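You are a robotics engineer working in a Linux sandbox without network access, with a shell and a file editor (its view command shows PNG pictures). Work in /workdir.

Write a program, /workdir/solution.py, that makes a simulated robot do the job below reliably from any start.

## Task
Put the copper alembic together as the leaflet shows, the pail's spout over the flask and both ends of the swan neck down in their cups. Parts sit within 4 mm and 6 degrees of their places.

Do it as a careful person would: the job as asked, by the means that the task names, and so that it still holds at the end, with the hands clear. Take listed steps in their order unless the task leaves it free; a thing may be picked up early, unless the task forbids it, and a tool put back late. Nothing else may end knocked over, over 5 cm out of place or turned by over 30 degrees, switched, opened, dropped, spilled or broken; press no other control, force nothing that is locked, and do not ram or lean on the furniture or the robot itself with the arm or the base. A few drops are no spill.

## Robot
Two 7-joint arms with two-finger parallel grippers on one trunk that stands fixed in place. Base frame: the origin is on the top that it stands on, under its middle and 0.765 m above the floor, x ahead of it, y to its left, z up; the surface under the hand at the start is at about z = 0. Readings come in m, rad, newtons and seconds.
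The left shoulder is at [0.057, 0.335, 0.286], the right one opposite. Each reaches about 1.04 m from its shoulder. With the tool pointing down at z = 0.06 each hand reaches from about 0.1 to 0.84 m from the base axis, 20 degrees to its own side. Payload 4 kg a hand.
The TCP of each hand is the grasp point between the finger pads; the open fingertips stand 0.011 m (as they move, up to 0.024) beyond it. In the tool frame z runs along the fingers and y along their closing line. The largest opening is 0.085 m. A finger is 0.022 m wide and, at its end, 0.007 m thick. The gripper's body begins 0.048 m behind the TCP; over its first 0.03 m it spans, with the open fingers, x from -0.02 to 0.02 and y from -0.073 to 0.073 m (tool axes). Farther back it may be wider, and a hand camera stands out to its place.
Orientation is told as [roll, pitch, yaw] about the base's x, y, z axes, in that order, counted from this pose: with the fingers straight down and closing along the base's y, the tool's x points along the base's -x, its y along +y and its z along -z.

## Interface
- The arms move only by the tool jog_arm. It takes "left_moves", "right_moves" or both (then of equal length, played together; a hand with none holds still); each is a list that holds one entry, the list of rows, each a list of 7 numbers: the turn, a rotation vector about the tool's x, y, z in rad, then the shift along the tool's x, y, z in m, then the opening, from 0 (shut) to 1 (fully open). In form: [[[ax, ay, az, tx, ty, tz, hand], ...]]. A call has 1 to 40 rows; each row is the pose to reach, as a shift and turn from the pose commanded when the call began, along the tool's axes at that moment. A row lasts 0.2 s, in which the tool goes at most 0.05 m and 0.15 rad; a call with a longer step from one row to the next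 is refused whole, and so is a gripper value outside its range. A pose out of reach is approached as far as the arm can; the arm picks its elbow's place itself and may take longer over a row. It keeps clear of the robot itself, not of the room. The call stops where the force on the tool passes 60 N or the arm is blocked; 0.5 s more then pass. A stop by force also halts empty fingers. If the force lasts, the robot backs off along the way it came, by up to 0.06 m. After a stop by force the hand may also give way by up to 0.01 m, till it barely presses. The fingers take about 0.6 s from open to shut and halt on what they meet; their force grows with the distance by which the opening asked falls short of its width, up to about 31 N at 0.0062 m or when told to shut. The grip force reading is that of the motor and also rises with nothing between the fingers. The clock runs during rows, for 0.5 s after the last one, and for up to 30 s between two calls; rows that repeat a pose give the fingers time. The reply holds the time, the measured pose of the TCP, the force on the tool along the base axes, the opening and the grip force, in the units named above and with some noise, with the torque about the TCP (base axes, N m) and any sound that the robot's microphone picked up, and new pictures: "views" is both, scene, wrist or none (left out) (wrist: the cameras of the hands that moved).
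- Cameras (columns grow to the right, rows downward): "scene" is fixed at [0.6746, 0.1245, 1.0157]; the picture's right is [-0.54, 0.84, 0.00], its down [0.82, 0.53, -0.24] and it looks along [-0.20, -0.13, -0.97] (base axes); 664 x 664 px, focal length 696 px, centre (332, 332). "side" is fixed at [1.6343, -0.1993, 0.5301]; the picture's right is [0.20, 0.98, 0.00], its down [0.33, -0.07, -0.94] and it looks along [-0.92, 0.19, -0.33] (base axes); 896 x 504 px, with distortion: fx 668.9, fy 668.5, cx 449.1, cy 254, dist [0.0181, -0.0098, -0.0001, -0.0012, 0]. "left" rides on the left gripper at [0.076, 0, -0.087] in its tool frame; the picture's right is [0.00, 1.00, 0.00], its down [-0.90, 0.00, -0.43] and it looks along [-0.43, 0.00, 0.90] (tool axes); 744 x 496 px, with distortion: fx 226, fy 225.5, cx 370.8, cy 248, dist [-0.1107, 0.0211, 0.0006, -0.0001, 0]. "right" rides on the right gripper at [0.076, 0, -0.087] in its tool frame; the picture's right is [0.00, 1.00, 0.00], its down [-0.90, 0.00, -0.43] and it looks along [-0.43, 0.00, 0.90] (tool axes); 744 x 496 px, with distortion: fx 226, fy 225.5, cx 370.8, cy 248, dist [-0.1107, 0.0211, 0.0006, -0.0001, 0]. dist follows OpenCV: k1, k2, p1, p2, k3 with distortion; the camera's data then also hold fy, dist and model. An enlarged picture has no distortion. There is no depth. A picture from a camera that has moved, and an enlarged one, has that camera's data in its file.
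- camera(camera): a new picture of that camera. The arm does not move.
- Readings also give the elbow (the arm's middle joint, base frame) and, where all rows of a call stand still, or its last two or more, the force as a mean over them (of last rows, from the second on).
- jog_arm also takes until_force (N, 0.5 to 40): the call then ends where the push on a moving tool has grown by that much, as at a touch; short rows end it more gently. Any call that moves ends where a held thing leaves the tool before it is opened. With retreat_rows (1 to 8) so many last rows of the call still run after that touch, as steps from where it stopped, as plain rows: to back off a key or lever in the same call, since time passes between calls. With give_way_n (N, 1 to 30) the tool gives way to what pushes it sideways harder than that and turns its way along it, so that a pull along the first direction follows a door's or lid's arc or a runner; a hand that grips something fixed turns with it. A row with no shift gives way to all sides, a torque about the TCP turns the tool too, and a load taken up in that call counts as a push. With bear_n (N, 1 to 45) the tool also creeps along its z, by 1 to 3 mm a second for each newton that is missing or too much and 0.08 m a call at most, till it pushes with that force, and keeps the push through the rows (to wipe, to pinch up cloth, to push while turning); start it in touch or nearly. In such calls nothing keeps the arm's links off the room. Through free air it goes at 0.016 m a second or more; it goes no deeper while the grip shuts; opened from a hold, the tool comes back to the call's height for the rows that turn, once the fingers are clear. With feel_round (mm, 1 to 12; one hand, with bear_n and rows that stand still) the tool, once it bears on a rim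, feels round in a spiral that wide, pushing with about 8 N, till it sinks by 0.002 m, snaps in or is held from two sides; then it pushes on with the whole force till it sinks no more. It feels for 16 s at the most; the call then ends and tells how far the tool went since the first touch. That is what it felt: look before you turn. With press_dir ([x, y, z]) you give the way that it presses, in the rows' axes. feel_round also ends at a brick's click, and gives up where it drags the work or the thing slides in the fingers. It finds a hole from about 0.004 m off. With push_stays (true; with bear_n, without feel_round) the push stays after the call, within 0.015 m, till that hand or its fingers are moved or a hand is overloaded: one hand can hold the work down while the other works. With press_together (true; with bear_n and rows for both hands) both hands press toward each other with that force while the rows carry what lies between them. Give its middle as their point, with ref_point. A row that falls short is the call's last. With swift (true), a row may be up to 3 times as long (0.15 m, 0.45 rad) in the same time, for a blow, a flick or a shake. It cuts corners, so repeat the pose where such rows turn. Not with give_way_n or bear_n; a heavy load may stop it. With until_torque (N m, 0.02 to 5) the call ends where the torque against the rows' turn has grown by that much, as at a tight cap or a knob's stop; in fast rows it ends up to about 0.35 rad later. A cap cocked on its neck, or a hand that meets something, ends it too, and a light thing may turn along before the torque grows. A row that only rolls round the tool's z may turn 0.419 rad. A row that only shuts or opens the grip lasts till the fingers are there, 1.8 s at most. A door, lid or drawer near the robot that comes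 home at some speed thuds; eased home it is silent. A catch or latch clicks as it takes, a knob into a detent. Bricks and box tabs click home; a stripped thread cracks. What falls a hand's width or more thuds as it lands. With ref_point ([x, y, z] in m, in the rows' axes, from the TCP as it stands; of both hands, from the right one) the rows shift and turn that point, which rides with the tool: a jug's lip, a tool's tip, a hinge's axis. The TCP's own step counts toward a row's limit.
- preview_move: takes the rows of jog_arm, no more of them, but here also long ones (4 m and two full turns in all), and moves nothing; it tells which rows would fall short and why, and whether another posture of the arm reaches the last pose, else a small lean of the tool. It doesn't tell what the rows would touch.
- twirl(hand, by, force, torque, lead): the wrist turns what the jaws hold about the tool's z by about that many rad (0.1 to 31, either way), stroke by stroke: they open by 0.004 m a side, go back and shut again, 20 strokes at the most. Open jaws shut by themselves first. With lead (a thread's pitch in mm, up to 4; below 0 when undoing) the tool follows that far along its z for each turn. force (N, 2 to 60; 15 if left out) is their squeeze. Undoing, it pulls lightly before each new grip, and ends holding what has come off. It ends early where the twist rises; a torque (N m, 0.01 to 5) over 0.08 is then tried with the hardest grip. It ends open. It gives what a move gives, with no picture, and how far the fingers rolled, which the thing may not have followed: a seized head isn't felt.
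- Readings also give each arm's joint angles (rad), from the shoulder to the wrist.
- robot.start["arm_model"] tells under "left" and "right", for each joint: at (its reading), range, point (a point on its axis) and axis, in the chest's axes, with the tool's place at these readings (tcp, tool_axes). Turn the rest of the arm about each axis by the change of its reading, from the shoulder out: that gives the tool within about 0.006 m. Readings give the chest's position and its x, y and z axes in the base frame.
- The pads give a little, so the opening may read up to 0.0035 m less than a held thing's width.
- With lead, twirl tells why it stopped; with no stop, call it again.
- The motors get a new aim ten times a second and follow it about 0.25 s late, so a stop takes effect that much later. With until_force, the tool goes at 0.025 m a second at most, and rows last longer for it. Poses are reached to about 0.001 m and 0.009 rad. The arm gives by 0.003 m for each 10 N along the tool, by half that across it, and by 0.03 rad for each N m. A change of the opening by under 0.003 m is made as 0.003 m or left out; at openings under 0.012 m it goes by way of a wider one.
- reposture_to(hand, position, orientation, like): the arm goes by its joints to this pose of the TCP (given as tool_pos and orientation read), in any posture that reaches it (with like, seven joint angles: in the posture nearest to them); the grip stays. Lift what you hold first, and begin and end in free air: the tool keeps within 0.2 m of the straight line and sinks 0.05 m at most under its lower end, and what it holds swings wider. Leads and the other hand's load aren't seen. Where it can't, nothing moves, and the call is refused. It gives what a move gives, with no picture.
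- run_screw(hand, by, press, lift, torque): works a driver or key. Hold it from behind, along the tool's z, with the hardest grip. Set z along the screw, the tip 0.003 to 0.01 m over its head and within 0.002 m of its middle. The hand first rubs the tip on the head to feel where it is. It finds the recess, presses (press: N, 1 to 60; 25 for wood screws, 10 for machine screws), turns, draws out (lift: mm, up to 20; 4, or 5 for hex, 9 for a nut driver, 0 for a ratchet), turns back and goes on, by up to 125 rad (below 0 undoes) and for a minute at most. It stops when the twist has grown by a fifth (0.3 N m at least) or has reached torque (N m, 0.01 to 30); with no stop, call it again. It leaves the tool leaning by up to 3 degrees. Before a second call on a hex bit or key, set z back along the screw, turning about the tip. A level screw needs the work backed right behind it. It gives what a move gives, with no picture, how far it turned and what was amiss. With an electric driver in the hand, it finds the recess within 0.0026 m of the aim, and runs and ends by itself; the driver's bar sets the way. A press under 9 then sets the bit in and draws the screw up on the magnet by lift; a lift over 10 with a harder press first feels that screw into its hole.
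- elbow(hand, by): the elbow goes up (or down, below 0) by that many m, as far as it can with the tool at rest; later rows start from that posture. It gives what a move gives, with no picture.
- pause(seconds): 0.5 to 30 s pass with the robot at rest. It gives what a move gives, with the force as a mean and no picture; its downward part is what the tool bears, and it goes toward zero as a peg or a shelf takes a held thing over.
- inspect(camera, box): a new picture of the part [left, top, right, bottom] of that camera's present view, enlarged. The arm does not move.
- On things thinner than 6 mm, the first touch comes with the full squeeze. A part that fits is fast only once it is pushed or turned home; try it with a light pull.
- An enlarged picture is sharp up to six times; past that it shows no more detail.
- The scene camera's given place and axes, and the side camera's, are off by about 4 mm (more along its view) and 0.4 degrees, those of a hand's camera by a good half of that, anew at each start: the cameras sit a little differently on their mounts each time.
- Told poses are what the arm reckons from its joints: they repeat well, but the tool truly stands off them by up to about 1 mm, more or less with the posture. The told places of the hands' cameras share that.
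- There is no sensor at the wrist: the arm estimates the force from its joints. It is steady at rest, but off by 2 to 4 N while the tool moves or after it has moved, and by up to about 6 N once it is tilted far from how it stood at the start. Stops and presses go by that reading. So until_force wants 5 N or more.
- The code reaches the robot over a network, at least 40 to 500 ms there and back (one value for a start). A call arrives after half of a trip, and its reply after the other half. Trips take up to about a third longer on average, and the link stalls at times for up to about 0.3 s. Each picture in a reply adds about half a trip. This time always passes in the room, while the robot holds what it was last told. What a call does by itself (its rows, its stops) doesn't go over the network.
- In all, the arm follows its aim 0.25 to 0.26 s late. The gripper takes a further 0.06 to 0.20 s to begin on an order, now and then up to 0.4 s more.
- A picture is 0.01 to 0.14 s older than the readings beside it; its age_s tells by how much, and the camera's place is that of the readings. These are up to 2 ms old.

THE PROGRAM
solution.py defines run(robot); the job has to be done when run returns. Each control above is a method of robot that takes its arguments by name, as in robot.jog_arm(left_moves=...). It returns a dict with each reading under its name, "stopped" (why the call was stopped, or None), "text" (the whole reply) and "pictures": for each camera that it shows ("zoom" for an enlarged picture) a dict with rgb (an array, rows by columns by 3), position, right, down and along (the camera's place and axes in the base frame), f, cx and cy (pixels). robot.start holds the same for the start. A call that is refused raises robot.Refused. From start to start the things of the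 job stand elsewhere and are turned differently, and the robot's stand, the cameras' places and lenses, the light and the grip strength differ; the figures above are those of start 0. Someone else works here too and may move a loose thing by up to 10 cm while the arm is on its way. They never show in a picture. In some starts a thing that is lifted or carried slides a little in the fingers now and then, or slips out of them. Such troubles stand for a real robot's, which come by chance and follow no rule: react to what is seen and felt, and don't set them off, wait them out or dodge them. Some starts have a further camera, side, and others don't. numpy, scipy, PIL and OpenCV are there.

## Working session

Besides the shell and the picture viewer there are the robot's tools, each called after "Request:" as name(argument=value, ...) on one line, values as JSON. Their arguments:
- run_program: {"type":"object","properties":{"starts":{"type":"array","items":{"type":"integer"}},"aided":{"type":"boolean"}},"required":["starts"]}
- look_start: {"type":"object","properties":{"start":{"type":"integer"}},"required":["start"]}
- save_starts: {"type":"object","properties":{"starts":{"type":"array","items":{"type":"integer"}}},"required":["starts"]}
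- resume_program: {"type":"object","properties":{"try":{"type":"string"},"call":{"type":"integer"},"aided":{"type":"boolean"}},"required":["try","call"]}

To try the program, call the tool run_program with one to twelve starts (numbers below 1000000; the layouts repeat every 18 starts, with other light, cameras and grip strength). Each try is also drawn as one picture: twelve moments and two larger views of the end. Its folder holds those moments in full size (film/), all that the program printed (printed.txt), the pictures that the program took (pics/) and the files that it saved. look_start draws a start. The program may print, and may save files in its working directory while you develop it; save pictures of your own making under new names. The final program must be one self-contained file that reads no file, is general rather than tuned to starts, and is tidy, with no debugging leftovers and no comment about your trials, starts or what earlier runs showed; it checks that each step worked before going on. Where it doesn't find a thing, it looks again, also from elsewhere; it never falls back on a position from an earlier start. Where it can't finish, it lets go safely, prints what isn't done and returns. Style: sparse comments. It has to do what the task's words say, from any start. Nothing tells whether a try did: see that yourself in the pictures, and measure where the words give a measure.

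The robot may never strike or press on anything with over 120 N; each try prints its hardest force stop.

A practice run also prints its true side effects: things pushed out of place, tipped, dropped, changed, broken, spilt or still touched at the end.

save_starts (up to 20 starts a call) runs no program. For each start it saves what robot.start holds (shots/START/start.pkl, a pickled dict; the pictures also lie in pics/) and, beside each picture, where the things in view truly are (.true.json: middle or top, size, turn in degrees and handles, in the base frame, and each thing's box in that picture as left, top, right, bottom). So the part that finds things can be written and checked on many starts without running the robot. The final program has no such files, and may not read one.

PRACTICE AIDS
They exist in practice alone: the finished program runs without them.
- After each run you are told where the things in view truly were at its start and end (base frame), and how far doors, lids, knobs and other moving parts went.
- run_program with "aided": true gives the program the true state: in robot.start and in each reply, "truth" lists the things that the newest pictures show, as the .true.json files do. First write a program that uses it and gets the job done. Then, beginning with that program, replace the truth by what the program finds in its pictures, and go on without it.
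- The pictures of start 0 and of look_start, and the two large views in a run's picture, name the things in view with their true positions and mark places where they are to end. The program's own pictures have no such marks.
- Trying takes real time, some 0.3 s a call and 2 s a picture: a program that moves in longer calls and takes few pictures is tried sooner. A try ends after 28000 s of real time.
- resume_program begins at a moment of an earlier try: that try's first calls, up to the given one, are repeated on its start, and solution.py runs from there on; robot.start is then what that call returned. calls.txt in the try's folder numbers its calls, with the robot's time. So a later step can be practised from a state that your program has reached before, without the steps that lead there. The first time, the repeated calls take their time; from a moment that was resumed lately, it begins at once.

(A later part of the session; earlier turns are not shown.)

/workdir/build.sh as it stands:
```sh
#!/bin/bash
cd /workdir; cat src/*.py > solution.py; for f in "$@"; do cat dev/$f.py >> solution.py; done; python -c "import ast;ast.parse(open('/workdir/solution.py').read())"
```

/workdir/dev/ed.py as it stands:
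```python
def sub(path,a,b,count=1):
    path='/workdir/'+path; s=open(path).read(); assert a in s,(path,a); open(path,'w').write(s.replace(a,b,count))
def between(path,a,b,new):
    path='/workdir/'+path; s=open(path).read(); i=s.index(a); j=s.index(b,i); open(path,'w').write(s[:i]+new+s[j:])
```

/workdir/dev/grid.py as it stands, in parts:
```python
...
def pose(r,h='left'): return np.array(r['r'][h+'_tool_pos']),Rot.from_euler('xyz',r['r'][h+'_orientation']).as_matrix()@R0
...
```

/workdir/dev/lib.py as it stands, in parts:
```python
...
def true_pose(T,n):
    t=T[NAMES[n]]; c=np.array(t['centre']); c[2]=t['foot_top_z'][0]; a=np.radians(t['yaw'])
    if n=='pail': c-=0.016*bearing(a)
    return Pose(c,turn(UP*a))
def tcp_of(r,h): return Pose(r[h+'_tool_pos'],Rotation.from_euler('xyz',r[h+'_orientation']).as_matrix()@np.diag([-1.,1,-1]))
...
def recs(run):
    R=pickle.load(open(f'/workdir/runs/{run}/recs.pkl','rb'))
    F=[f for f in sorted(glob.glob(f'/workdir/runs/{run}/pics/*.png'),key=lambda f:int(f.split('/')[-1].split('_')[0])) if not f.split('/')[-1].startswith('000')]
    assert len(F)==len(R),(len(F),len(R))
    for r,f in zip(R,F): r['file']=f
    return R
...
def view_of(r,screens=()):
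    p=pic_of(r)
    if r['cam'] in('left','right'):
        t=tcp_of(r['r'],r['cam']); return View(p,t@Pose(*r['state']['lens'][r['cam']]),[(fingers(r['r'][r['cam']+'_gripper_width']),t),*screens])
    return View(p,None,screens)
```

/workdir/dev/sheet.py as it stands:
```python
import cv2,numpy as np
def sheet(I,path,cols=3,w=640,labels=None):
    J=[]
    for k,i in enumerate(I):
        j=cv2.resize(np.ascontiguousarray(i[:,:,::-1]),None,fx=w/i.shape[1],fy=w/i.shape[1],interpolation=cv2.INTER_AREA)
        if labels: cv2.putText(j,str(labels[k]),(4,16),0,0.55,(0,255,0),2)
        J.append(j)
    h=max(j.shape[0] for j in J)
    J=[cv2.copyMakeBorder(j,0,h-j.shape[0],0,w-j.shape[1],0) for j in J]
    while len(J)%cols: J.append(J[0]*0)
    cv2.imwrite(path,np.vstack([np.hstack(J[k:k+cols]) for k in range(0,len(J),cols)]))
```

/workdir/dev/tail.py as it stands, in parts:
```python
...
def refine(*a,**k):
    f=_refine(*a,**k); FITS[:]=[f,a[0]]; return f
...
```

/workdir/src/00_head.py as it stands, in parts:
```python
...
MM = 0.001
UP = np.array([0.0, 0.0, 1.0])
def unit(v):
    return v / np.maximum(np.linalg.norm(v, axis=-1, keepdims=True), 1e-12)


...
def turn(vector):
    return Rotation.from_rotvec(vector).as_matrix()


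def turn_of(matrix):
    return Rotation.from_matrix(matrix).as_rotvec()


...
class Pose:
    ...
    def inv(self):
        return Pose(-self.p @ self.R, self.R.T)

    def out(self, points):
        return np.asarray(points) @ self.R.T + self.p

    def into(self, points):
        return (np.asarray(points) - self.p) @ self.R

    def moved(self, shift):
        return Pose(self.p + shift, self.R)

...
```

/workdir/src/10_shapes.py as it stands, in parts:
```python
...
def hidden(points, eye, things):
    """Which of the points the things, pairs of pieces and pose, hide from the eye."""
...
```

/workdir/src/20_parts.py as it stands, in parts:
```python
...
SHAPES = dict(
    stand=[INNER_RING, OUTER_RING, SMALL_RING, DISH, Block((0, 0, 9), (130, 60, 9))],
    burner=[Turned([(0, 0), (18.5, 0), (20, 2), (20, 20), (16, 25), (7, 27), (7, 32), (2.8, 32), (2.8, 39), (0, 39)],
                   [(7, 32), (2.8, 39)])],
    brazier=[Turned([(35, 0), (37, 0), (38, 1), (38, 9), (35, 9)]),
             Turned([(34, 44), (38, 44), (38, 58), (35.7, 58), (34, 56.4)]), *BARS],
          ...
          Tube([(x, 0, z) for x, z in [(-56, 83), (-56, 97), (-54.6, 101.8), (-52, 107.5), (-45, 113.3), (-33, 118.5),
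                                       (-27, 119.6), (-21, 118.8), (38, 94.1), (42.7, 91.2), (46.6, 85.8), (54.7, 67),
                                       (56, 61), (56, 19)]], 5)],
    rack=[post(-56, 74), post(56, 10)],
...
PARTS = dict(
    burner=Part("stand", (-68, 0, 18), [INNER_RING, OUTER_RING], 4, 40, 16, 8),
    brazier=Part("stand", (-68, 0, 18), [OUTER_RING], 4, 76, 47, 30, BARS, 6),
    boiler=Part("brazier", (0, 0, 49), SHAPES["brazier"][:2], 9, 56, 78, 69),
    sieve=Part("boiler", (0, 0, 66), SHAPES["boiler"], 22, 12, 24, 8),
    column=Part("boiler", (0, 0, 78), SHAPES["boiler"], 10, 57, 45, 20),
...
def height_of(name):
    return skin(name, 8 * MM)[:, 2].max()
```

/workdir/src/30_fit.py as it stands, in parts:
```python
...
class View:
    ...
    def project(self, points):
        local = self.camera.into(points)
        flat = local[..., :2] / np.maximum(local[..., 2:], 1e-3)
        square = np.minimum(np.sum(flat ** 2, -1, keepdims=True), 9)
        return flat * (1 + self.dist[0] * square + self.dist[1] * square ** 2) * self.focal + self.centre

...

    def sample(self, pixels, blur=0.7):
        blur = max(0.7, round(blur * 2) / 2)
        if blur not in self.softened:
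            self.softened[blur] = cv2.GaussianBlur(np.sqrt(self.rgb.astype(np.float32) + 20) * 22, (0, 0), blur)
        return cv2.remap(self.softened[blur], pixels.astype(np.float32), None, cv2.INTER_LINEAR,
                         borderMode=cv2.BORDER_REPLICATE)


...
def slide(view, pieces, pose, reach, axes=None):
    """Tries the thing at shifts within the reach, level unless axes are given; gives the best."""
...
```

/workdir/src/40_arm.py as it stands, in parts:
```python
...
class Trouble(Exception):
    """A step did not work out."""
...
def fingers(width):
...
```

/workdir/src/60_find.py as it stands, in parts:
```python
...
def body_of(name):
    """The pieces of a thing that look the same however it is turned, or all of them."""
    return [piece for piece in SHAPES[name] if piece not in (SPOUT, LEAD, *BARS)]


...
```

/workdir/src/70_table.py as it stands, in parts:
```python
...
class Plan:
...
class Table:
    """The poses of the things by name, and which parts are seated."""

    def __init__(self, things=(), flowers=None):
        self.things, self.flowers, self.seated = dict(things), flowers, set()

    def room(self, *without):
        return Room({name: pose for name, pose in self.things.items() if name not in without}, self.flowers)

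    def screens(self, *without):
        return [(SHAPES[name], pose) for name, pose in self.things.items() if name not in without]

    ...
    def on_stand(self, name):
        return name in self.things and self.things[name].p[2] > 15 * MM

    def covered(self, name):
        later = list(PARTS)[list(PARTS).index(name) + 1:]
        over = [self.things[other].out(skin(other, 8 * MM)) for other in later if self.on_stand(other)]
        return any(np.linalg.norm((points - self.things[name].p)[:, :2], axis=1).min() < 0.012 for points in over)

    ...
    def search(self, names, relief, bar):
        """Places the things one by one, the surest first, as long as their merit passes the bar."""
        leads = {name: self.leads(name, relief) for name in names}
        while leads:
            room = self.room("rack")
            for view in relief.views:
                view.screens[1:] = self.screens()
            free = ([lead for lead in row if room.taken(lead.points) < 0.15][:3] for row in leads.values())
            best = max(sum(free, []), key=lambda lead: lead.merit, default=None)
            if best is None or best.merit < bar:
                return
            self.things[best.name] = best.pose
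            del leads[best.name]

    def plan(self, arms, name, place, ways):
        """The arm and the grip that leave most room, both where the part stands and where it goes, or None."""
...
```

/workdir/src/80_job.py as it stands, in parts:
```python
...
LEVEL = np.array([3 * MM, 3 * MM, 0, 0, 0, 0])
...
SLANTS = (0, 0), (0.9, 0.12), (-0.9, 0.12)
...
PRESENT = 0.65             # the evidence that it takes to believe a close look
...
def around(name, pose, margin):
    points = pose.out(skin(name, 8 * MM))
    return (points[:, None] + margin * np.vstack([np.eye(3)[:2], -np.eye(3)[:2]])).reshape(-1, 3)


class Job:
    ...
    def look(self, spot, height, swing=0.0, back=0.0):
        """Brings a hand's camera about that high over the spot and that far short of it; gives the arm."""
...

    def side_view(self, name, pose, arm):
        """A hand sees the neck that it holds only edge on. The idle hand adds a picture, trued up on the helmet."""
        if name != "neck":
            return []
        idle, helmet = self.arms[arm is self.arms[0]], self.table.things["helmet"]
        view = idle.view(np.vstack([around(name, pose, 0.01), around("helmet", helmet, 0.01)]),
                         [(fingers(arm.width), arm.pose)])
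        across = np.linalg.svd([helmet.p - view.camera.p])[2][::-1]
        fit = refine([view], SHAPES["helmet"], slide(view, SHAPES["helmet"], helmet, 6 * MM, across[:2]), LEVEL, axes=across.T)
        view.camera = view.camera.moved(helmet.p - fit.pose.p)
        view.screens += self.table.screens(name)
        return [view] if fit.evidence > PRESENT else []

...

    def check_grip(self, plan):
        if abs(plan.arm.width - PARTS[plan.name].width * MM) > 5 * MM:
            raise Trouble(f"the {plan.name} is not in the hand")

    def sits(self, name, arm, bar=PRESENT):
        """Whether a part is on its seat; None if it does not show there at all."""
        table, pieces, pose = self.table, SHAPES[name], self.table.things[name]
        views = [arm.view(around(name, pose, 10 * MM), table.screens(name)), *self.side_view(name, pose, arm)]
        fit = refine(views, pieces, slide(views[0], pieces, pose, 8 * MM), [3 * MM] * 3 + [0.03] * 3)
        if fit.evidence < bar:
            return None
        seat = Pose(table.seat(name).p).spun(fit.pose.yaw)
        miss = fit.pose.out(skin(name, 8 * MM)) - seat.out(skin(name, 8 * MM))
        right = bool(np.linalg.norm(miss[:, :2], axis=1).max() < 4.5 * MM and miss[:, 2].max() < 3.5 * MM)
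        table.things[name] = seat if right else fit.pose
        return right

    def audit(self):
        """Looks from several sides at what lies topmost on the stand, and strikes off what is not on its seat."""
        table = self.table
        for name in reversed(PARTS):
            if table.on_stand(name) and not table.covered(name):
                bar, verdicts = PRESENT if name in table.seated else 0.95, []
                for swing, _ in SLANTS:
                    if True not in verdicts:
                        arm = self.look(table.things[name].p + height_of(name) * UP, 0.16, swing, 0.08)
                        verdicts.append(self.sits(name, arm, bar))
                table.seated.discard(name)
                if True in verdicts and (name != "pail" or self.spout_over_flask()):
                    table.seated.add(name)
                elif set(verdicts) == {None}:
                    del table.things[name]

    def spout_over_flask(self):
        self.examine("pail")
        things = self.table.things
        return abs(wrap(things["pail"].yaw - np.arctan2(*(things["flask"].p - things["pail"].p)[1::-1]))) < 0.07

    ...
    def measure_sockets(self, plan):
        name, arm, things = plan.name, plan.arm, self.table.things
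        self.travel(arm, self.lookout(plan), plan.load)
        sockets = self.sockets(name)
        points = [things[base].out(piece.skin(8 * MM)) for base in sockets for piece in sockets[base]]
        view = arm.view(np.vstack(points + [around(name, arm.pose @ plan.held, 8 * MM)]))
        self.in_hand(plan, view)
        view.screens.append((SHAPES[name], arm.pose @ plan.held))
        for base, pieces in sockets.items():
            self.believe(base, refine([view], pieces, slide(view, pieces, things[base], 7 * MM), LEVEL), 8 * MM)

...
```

View /workdir/view/a.png

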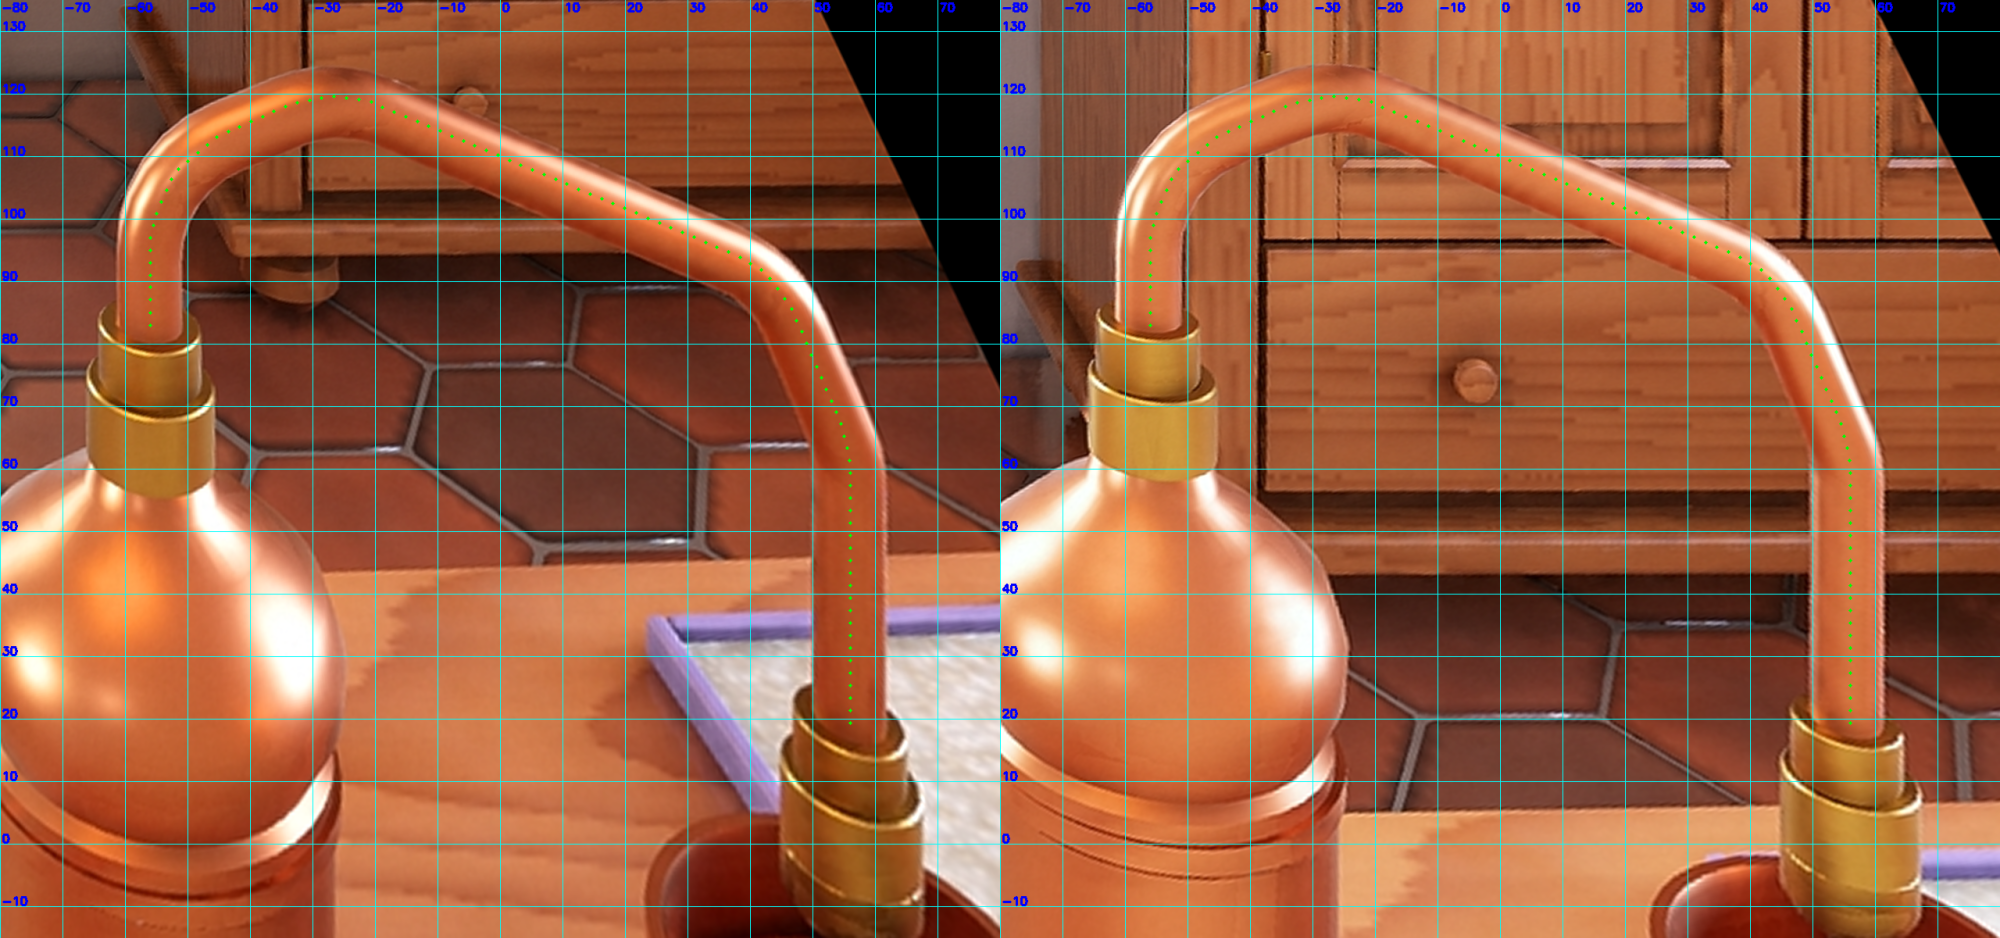

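```bash
cd /workdir && cat > dev/n4.py <<'E'
from lib import *
data=[]
for run,I in (('015_start9',(67,69,71)),('015_start11',(92,94,96)),('015_start13',(72,74,76,78))):
    R=recs(run)
    for i in I:
        r=R[i]; v=view_of(r); st=r['state']; t=tcp_of(r['r'],'left')
        things={n:Pose(*p) for n,p in st['things'].items()}
        N=t@Pose(*st['held'][1:]) if st['held'] else things['neck']
        v.screens=[(fingers(r['r']['left_gripper_width']),t)]+[(SHAPES[n],things[n]) for n in('helmet','coil','pail')]
        ax=N.R.T[[0,2]]
        f=refine([v],SHAPES['neck'],slide(v,SHAPES['neck'],N,9*MM,ax),[3*MM,0,3*MM,0,0.03,0],axes=N.R,pivot=(0,0,0.06))
        print(run,i,'e%.2f'%f.evidence,N.into(f.pose.p)*1e3,np.degrees(turn_of(N.R.T@f.pose.R)))
        data.append((v,f.pose))
tube=SHAPES['neck'][2]
res=[]
for v,N in data:
    core=N.out(tube.core); nrm=np.cross(tube.tangent,[0,1,0])@N.R.T   # in-plane normal
    tg=tube.tangent@N.R.T; ac=unit(np.cross(tg,unit(v.camera.p-core))); ac*=np.sign(np.sum(ac*nrm,1))[:,None]
    e=[]
    for s in (1,-1):
        d=np.arange(3.2,6.8,0.1)*MM*s
        P=core[:,None]+d[:,None]*ac[:,None]
        g=np.linalg.norm(v.sample(v.project(P+ac[:,None]*0.25*MM))-v.sample(v.project(P-ac[:,None]*0.25*MM)),axis=2)
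        g=ndimage.uniform_filter1d(g,3,0)
        x=d[g.argmax(1)]; x[hidden(core+ac*s*5*MM,v.camera.p,v.screens)]=np.nan; e.append(x)
    res.append([(e[0]+e[1])/2/np.sum(ac*nrm,1),(e[0]-e[1])/2])
res=np.nanmedian(res,0)*1e3
n2=np.cross(tube.tangent,[0,1,0])
for k in range(0,len(tube.core),5): print(k,tube.core[k,[0,2]]*1e3,'off %.1f r %.1f'%tuple(np.nanmedian(res[:,max(k-2,0):k+3],1)),n2[k,[0,2]])
E
cd dev; python n4.py 2>/dev/null
```

```text
015_start9 67 e0.91 [-0.84  0.   -0.64] [0.   0.41 0.  ]
015_start9 69 e0.91 [-1.78 -0.   -0.3 ] [-0.    0.54 -0.  ]
015_start9 71 e0.98 [-0.66  0.   -1.68] [ 0.   -0.02  0.  ]
015_start11 92 e0.83 [ 0.9  -0.    3.95] [0.   0.53 0.  ]
015_start11 94 e0.87 [-2.77 -0.    1.41] [ 0.   -0.43 -0.  ]
015_start11 96 e0.96 [-1.28  0.   -1.2 ] [0.   0.09 0.  ]
015_start13 72 e0.98 [-1.03 -0.   -1.04] [-0.   -0.12 -0.  ]
015_start13 74 e0.92 [-3.24 -0.   -0.59] [ 0.   -0.01 -0.  ]
015_start13 76 e1.03 [-3.59 -0.   -3.15] [-0.    0.58 -0.  ]
015_start13 78 e1.05 [-3.6  -0.   -3.18] [-0.    0.58 -0.  ]
0 [-56.  83.] off -0.1 r 5.1 [-1.  0.]
5 [-56.  88.] off 0.0 r 5.2 [-1.  0.]
10 [-56.  93.] off -0.1 r 5.2 [-1.  0.]
15 [-55.72  97.96] off -0.2 r 5.2 [-0.96  0.28]
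20 [-54.18 102.71] off 0.2 r 5.2 [-0.91  0.42]
25 [-52.11 107.26] off 0.1 r 5.2 [-0.83  0.56]
30 [-48.35 110.52] off 0.5 r 5.1 [-0.64  0.77]
35 [-44.41 113.56] off 0.0 r 5.2 [-0.44  0.9 ]
40 [-39.82 115.54] off 0.1 r 5.2 [-0.4   0.92]
45 [-35.23 117.53] off -0.2 r 5.2 [-0.4   0.92]
50 [-30.48 118.96] off -0.1 r 5.1 [-0.18  0.98]
55 [-25.55 119.41] off -0.1 r 5.1 [0.13 0.99]
60 [-20.62 118.64] off -0.1 r 5.1 [0.31 0.95]
65 [-16.01 116.71] off -0.2 r 5.1 [0.39 0.92]
70 [-11.39 114.78] off -0.5 r 4.6 [0.39 0.92]
75 [ -6.78 112.85] off -0.6 r 4.9 [0.39 0.92]
80 [ -2.17 110.92] off -0.5 r 4.7 [0.39 0.92]
85 [  2.44 108.99] off -0.5 r 4.6 [0.39 0.92]
90 [  7.05 107.06] off -0.5 r 4.6 [0.39 0.92]
95 [ 11.67 105.12] off -0.5 r 4.5 [0.39 0.92]
100 [ 16.28 103.19] off -0.6 r 5.0 [0.39 0.92]
105 [ 20.89 101.26] off -0.6 r 4.6 [0.39 0.92]
110 [25.5  99.33] off -0.4 r 4.6 [0.39 0.92]
115 [30.11 97.4 ] off -0.4 r 4.6 [0.39 0.92]
120 [34.73 95.47] off -0.5 r 4.6 [0.39 0.92]
125 [39.24 93.34] off -0.4 r 5.1 [0.53 0.85]
130 [43.24 90.45] off -0.4 r 5.1 [0.8 0.6]
135 [46.17 86.39] off -0.2 r 5.0 [0.83 0.56]
140 [48.29 81.88] off -0.1 r 5.0 [0.92 0.4 ]
145 [50.27 77.29] off -0.1 r 5.0 [0.92 0.4 ]
150 [52.25 72.7 ] off -0.0 r 5.1 [0.92 0.4 ]
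155 [54.22 68.1 ] off 0.1 r 4.9 [0.92 0.4 ]
160 [55.5  63.29] off 0.4 r 4.9 [0.98 0.21]
165 [56.   58.34] off 0.1 r 5.3 [1. 0.]
170 [56.   53.34] off 0.1 r 5.3 [1. 0.]
175 [56.   48.34] off 0.2 r 5.3 [1. 0.]
180 [56.   43.34] off 0.2 r 5.3 [1. 0.]
185 [56.   38.34] off 0.2 r 5.3 [1. 0.]
190 [56.   33.34] off 0.3 r 5.3 [1. 0.]
195 [56.   28.34] off 0.3 r 5.3 [1. 0.]
200 [56.   23.34] off 0.3 r 5.3 [1. 0.]
```

```bash
cd /workdir && python - <<'E'
import sys; sys.path.insert(0,'dev')
from ed import *
sub('src/20_parts.py','''(-27, 119.6), (-21, 118.8), (38, 94.1), (42.7, 91.2), (46.6, 85.8), (54.7, 67),
                                       (56, 61), (56, 19)]], 5)],''','''(-27, 119.5), (-21, 118.6), (38, 93.6), (42.5, 90.9), (46.5, 85.7), (54.9, 67),
                                       (56, 62), (56, 19)]], 5.15)],''')
E
cat > dev/n5.py <<'E'
from lib import *
for run,I in (('015_start9',(67,69,71)),('015_start11',(92,94,96)),('015_start13',(72,74,76,78))):
    R=recs(run)
    for i in I:
        r=R[i]; v=view_of(r); st=r['state']; t=tcp_of(r['r'],'left')
        things={n:Pose(*p) for n,p in st['things'].items()}
        N=t@Pose(*st['held'][1:]) if st['held'] else things['neck']
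        things['neck']=N
        hand=[(fingers(r['r']['left_gripper_width']),t)]
        across=np.linalg.svd([N.p-v.camera.p])[2][::-1]
        out=''
        for n in ('helmet','column','coil','pail','boiler'):
            v.screens=hand+[(SHAPES[m],things[m]) for m in things if m!=n]
            pcs=body_of(n)
            f=refine([v],pcs,slide(v,pcs,things[n],7*MM,across[:2]),[3*MM,3*MM,0,0,0,0],axes=across.T)
            d=(f.pose.p-things[n].p)
            out+=f' {n[:4]} e{f.evidence:.2f} s{f.seen:.1f} {np.round(across[:2]@d*1e3,1)}'
        v.screens=hand+[(SHAPES[m],things[m]) for m in things if m!='neck']
        f=refine([v],SHAPES['neck'],slide(v,SHAPES['neck'],N,9*MM,N.R.T[[0,2]]),[3*MM,0,3*MM,0,0.03,0],axes=N.R,pivot=(0,0,0.06))
        # what the shift should be: seen neck minus (true neck expressed against believed cups)
        T={n:true_pose(r['truth'],n) for n in ('neck','helmet','coil')}
        rel=T['neck'].p-(T['helmet'].p+T['coil'].p)/2+(things['helmet'].p+things['coil'].p)/2
        print(run[4:],i,'want',np.round(across[:2]@(f.pose.p-rel)*1e3,1),'e%.2f'%f.evidence,out)
E
cd dev; python n5.py
```

```text
start9 67 want [-0.6 -2.4] e0.97  helm e1.03 s0.9 [ 0.8 -0.7] colu e1.26 s0.5 [3.1 0.7] coil e1.11 s0.3 [-0.5 -1.2] pail e1.18 s0.8 [ 0.7 -0.8] boil e1.24 s0.4 [ 1.3 -0.7]
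start9 69 want [-0.5 -2. ] e0.94  helm e1.03 s0.8 [ 0.6 -0.4] colu e1.22 s0.5 [3.1 0.7] coil e1.13 s0.3 [-0.3 -0.5] pail e1.33 s0.7 [ 0.7 -0.7] boil e1.08 s0.2 [ 0.9 -0.8]
start9 71 want [-0.3 -1.4] e1.07  helm e0.90 s0.7 [0.8 0. ] colu e1.22 s0.5 [3.2 0.9] coil e0.91 s0.3 [-0.2 -0.4] pail e1.28 s0.8 [ 0.8 -0.8] boil e1.17 s0.2 [ 1.  -0.7]
start11 92 want [ 0.9 -2.7] e0.86  helm e1.15 s0.9 [ 1.3 -2. ] colu e0.94 s0.5 [ 1.1 -2.1] coil e1.07 s0.2 [ 0.7 -1.3] pail e1.30 s0.6 [ 1.1 -1. ] boil e1.05 s0.2 [ 1.2 -2. ]
start11 94 want [ 0.2 -1.6] e0.88  helm e1.18 s0.8 [ 0.9 -1. ] colu e1.04 s0.5 [ 1.2 -2.1] coil e1.11 s0.2 [ 0.4 -1. ] pail e1.36 s0.6 [ 1.1 -1. ] boil e0.87 s0.2 [ 1.2 -1.9]
start11 96 want [-0.4 -1.4] e0.94  helm e1.09 s0.7 [ 1.1 -0.7] colu e1.10 s0.5 [ 1.3 -1.9] coil e0.89 s0.2 [-0.1 -1.2] pail e1.39 s0.6 [ 1.2 -0.9] boil e0.96 s0.2 [ 1.3 -1.9]
start13 72 want [-0.6 -3.1] e1.05  helm e1.19 s0.8 [ 0.  -3.2] colu e1.00 s0.5 [ 2.9 -2.4] coil e0.97 s0.2 [-1.2 -3.9] pail e1.32 s0.7 [-0.3 -3. ] boil e0.77 s0.4 [ 0.1 -3.3]
start13 74 want [-1.1 -1.8] e0.98  helm e1.07 s0.9 [ 0.1 -1.8] colu e1.08 s0.4 [ 2.9 -2.2] coil e0.99 s0.2 [-1.1 -2.6] pail e1.42 s0.6 [-0.2 -2.9] boil e0.70 s0.3 [ 0.  -3.3]
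start13 76 want [-1.4 -2.9] e1.07  helm e0.95 s0.8 [ 0.2 -2.3] colu e1.09 s0.4 [ 2.9 -2.4] coil e0.79 s0.2 [-1.9 -3.2] pail e1.40 s0.6 [-0.2 -3. ] boil e0.73 s0.3 [ 0.1 -3.3]
start13 78 want [-1.4 -2.9] e1.11  helm e0.98 s0.8 [ 0.2 -2.3] colu e1.07 s0.4 [ 2.9 -2.4] coil e0.81 s0.2 [-1.9 -3.2] pail e1.42 s0.6 [-0.2 -3.1] boil e0.75 s0.3 [ 0.1 -3.4]
```

```bash
cd /workdir && for n in burner brazier boiler sieve column helmet flask pail coil neck; do echo -n "$n: "; cat runs/013*/log.txt runs/015_start{9,11,13}/log.txt | grep "  sits $n " | sed -E 's/.*sits [a-z]+ ([A-Za-z]+) e([-0-9.]+).*/\1 \2/; s/True //' | tr '\n' ' '; echo; done; cat dev/g6.py | head -40
```

```text
burner: 1.53 1.38 1.43 1.44 1.44 1.39 1.42 1.36 
brazier: 1.08 1.03 0.96 1.08 1.08 0.94 1.10 
boiler: 1.53 1.50 1.30 1.45 1.47 1.54 1.53 
sieve: 1.45 1.43 1.46 1.42 1.40 1.46 1.41 
column: 1.54 1.39 1.39 1.37 1.33 1.52 1.52 
helmet: 1.32 1.43 1.45 1.31 1.31 1.35 1.37 1.35 1.36 1.32 1.29 1.31 1.37 1.39 1.36 1.43 1.35 1.34 1.35 0.92 1.45 1.38 1.47 
flask: 1.48 1.55 1.56 1.41 1.55 1.40 1.50 1.54 1.53 1.38 1.43 1.43 1.53 1.34 1.57 1.56 1.52 1.38 1.47 
pail: 1.40 1.34 None 1.41 1.34 1.37 1.39 1.36 1.36 1.35 1.35 1.36 1.31 1.38 1.42 
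coil: 1.03 0.99 1.04 False 0.99 False 1.07 False 1.03 0.99 0.95 0.92 1.07 1.00 1.05 0.88 1.07 1.07 1.04 
neck: False 1.03 False 0.98 False 1.02 False 1.10 False 0.95 False 0.79 0.98 False 1.06 False 1.05 0.98 1.23 0.71 0.66 None 0.64 None 0.82 None 0.94 None 0.85 
from lib import *
ims=[]
for run,calls in (('015_start11',(292,296,303)),('015_start13',(241,248))):
    for r in recs(run):
        if r['call'] in calls:
            v=view_of(r); T=r['truth']; tp=true_pose(T,'helmet'); im=draw(v,SHAPES['helmet'],tp,sp=3)
            h=r['state']['held']; p=tcp_of(r['r'],'left')@Pose(h[1],h[2]) if h else Pose(*r['state']['things']['neck'])
            im=draw(v,SHAPES['neck'],p,im,col=(0,255,255),sp=3); ims.append(im); print(run,r['call'],r['cam'],im.shape,v.scale(p.p))
R=[r for r in recs('015_start36') if r['tag']=='calib']
for r in R[1:]:
    v=view_of(r); v.screens=[]; ims.append(draw(v,pad_edges(0.085),tcp_of(r['r'],r['cam'])))
ims=[cv2.resize(i,(660,440)) for i in ims]
cv2.imwrite('/workdir/view/a.png',np.vstack([np.hstack(ims[:3]),np.hstack(ims[3:6])])[:,:,::-1])
```

```bash
cd /workdir && python - <<'E'
import sys; sys.path.insert(0,'dev')
from ed import *
between('src/80_job.py','    def side_view(','    def check_grip(','''    def side_view(self, pose):
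        """A picture of the neck from the camera that is most square to it, trued up on the parts around it."""
        things, marks = self.table.things, ("helmet", "pail", "coil")
        arm = max(self.arms, key=lambda arm: abs(unit(pose.into((arm.pose @ arm.lens).p))[1]))
        view = arm.view(np.vstack([around(name, things[name], 0.01) for name in marks] + [around("neck", pose, 0.01)]))
        hands, shifts = [(fingers(arm.width), arm.pose) for arm in self.arms], []
        for name in marks:
            view.screens = hands + self.table.screens(name, "neck") + [(SHAPES["neck"], pose)]
            axes = view.axes(things[name].p)
            start = slide(view, body_of(name), things[name], 7 * MM, axes.T[:2])
            shifts.append(things[name].p - refine([view], body_of(name), start, LEVEL, axes=axes).pose.p)
        view.camera, view.screens = view.camera.moved(np.median(shifts, 0)), hands + self.table.screens("neck")
        return view

    def sight(self, name, pose, arm):
        return self.side_view(pose) if name == "neck" else arm.view(around(name, pose, 0.01), self.table.screens(name))

    def in_hand(self, plan, view=None):
        """Checks that the part is still in the fingers and measures how it sits there now."""
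        self.check_grip(plan)
        name, tool = plan.name, plan.arm.pose
        pivot, pose = PARTS[name].grip * MM * UP, tool @ plan.held
        view = view or self.sight(name, pose, plan.arm)

        def fit_from(pose):
            return refine([view], SHAPES[name], pose, [2 * MM, 0.3 * MM, 1.5 * MM, 0.005, 0.03, 0.005],
                          pivot=pivot, axes=tool.R)

        swung = (pose @ Pose(pivot, turn(angle * tool.R[:, 1] @ pose.R)) @ Pose(-pivot)
                 for angle in np.radians(range(-12, 13, 3)))
        fit, slid = fit_from(pose), max((fit_from(slide(view, SHAPES[name], start, 10 * MM, tool.R.T[[0, 2]]))
                                         for start in swung), key=lambda fit: fit.evidence)
        if slid.evidence > fit.evidence + 0.1:
            fit = slid
        if fit.evidence < 0.5:
            raise Trouble(f"the {name} has shifted in the hand")
        plan.held = tool.inv() @ fit.pose
        return fit

''')
between('src/80_job.py','    def sits(','        seat = Pose(table.seat(name).p)','''    def sits(self, name, arm):
        """Whether a part is on its seat; None if it does not show there at all."""
        table, pieces, pose = self.table, SHAPES[name], self.table.things[name]
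        view = self.sight(name, pose, arm)
        fit = refine([view], pieces, slide(view, pieces, pose, 8 * MM, view.axes(pose.p).T[:2]), [3 * MM] * 3 + [0.03] * 3)
        # The empty rings of the burner and the flask look much like these.
        if fit.evidence < (0.95 if name in ("burner", "flask") and name not in table.seated else PRESENT):
            return None
''')
between('src/80_job.py','        table = self.table\n        for name in reversed(PARTS):','    def spout_over_flask','''        table = self.table
        table.things.update(table.unsure)
        table.unsure.clear()
        for name in reversed(PARTS):
            if table.on_stand(name) and not table.covered(name):
                verdicts = []
                for swing, _ in SLANTS:
                    if True not in verdicts:
                        arm = self.look(table.things[name].p + height_of(name) * UP, 0.16, swing, 0.08)
                        verdicts.append(self.sits(name, arm))
                table.seated.discard(name)
                if True in verdicts and (name != "pail" or self.spout_over_flask()):
                    table.seated.add(name)
                elif set(verdicts) == {None}:
                    table.unsure[name] = table.things.pop(name)

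''')
sub('src/80_job.py','self.in_hand(plan, view)','self.in_hand(plan, None if name == "neck" else view)')
sub('src/70_table.py','''    """The poses of the things by name, and which parts are seated."""''','''    """The poses of the things by name, which parts are seated, and which may still lie somehow on their seats."""''')
sub('src/70_table.py','self.things, self.flowers, self.seated = dict(things), flowers, set()','self.things, self.flowers, self.seated, self.unsure = dict(things), flowers, set(), {}')
sub('src/70_table.py','for name, pose in self.things.items() if name not in without}, self.flowers)','for name, pose in (self.unsure | self.things).items() if name not in without}, self.flowers)')
sub('src/70_table.py','''            self.things[best.name] = best.pose
''','''            self.things[best.name] = best.pose
            self.unsure.pop(best.name, None)
''')
sub('src/30_fit.py','''    def sample(self''','''    def axes(self, point):
        """Two directions across the line of sight to a point, and that line, as columns."""
        return np.linalg.svd([point - self.camera.p])[2][::-1].T

    def sample(self''')
E
python --version; ./build.sh tail; cat > dev/n6.py <<'E'
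from lib import *
class FA:
    def __init__(s,r,h,v):
        s.pose=tcp_of(r['r'],h); s.lens=Pose(*r['state']['lens'][h]); s.width=r['r'][h+'_gripper_width']; s.v=v
    def view(s,*a): return s.v()
for run,I in (('015_start9',(67,69,71)),('015_start11',(92,94,96)),('015_start13',(72,74,76,78))):
    R=recs(run)
    for i in I:
        r=R[i]; st=r['state']; j=Job.__new__(Job); j.arms=[FA(r,h,lambda:view_of(r)) for h in('left','right')]
        j.table=Table({n:Pose(*p) for n,p in st['things'].items()})
        _r=refine; F=[]
        def refine(*a,**k): F.append(_r(*a,**k)); return F[-1]
        if st['held']:
            p=Plan('neck',j.arms[0],Pose(*st['held'][1:]),0,0); f=j.in_hand(p); T=true_pose(r['truth'],'neck')
            print(run,i,'hand e%.2f'%f.evidence,T.into(f.pose.p)*1e3,np.degrees(turn_of(T.R.T@f.pose.R)),end=' | ')
            if i==I[0]:
                j.table.things['neck']=j.table.seat('neck'); print('absent',j.sits('neck',j.arms[0]),'%.2f'%F[-1].evidence,end='')
            print()
        else:
            seat=j.table.things['neck']=j.table.seat('neck')
            print(run,i,'sits',j.sits('neck',j.arms[0]),'%.2f'%F[-1].evidence,seat.into(F[-1].pose.p)*1e3,np.degrees(turn_of(seat.R.T@F[-1].pose.R)))
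        refine=_r
E
cd dev; python n6.py
```

```text
Python 3.13.15
015_start9 67 hand e1.06 [0.34 0.12 0.4 ] [-0.27 -0.24 -0.12] | Traceback (most recent call last):
  File "/workdir/dev/n6.py", line 17, in <module>
    j.table.things['neck']=j.table.seat('neck'); print('absent',j.sits('neck',j.arms[0]),'%.2f'%F[-1].evidence,end='')
                                                                                                ~^^^^
IndexError: list index out of range
```

```bash
cd /workdir/dev && sed -i 's/^from lib import \*/from lib import *\nimport lib/; s/        def refine(\*a,\*\*k): F.append(_r(\*a,\*\*k)); return F\[-1\]/        def rf(*a,**k): F.append(_r(*a,**k)); return F[-1]\n        lib.refine=rf/; s/^        refine=_r/        lib.refine=_r/' n6.py && python n6.py
```

```text
015_start9 67 hand e1.06 [0.34 0.12 0.4 ] [-0.27 -0.24 -0.12] | absent None 0.39
015_start9 69 hand e1.01 [-0.81 -0.03 -0.28] [ 0.09  0.31 -0.55] | 
015_start9 71 sits True 1.13 [-0.16  0.47 -1.96] [ 0.42 -0.07 -0.02]
015_start11 92 hand e0.92 [-0.52 -1.09 -0.25] [-0.05  0.4  -0.22] | absent None 0.35
015_start11 94 hand e0.85 [-0.91 -0.44 -0.89] [-0.21  0.53  0.77] | 
015_start11 96 sits True 1.07 [ 0.62 -1.9  -2.27] [-0.03  0.02  0.09]
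015_start13 72 hand e1.04 [ 1.06 -0.15  0.17] [-0.    0.19 -0.21] | absent None 0.24
015_start13 74 hand e0.88 [ 0.34 -0.51 -0.68] [-0.2   0.6  -0.35] | 
015_start13 76 sits True 1.07 [-0.88  0.1  -1.43] [-0.3   0.26 -0.03]
015_start13 78 sits True 1.08 [-0.78  0.07 -1.46] [-0.26  0.21 -0.02]
```

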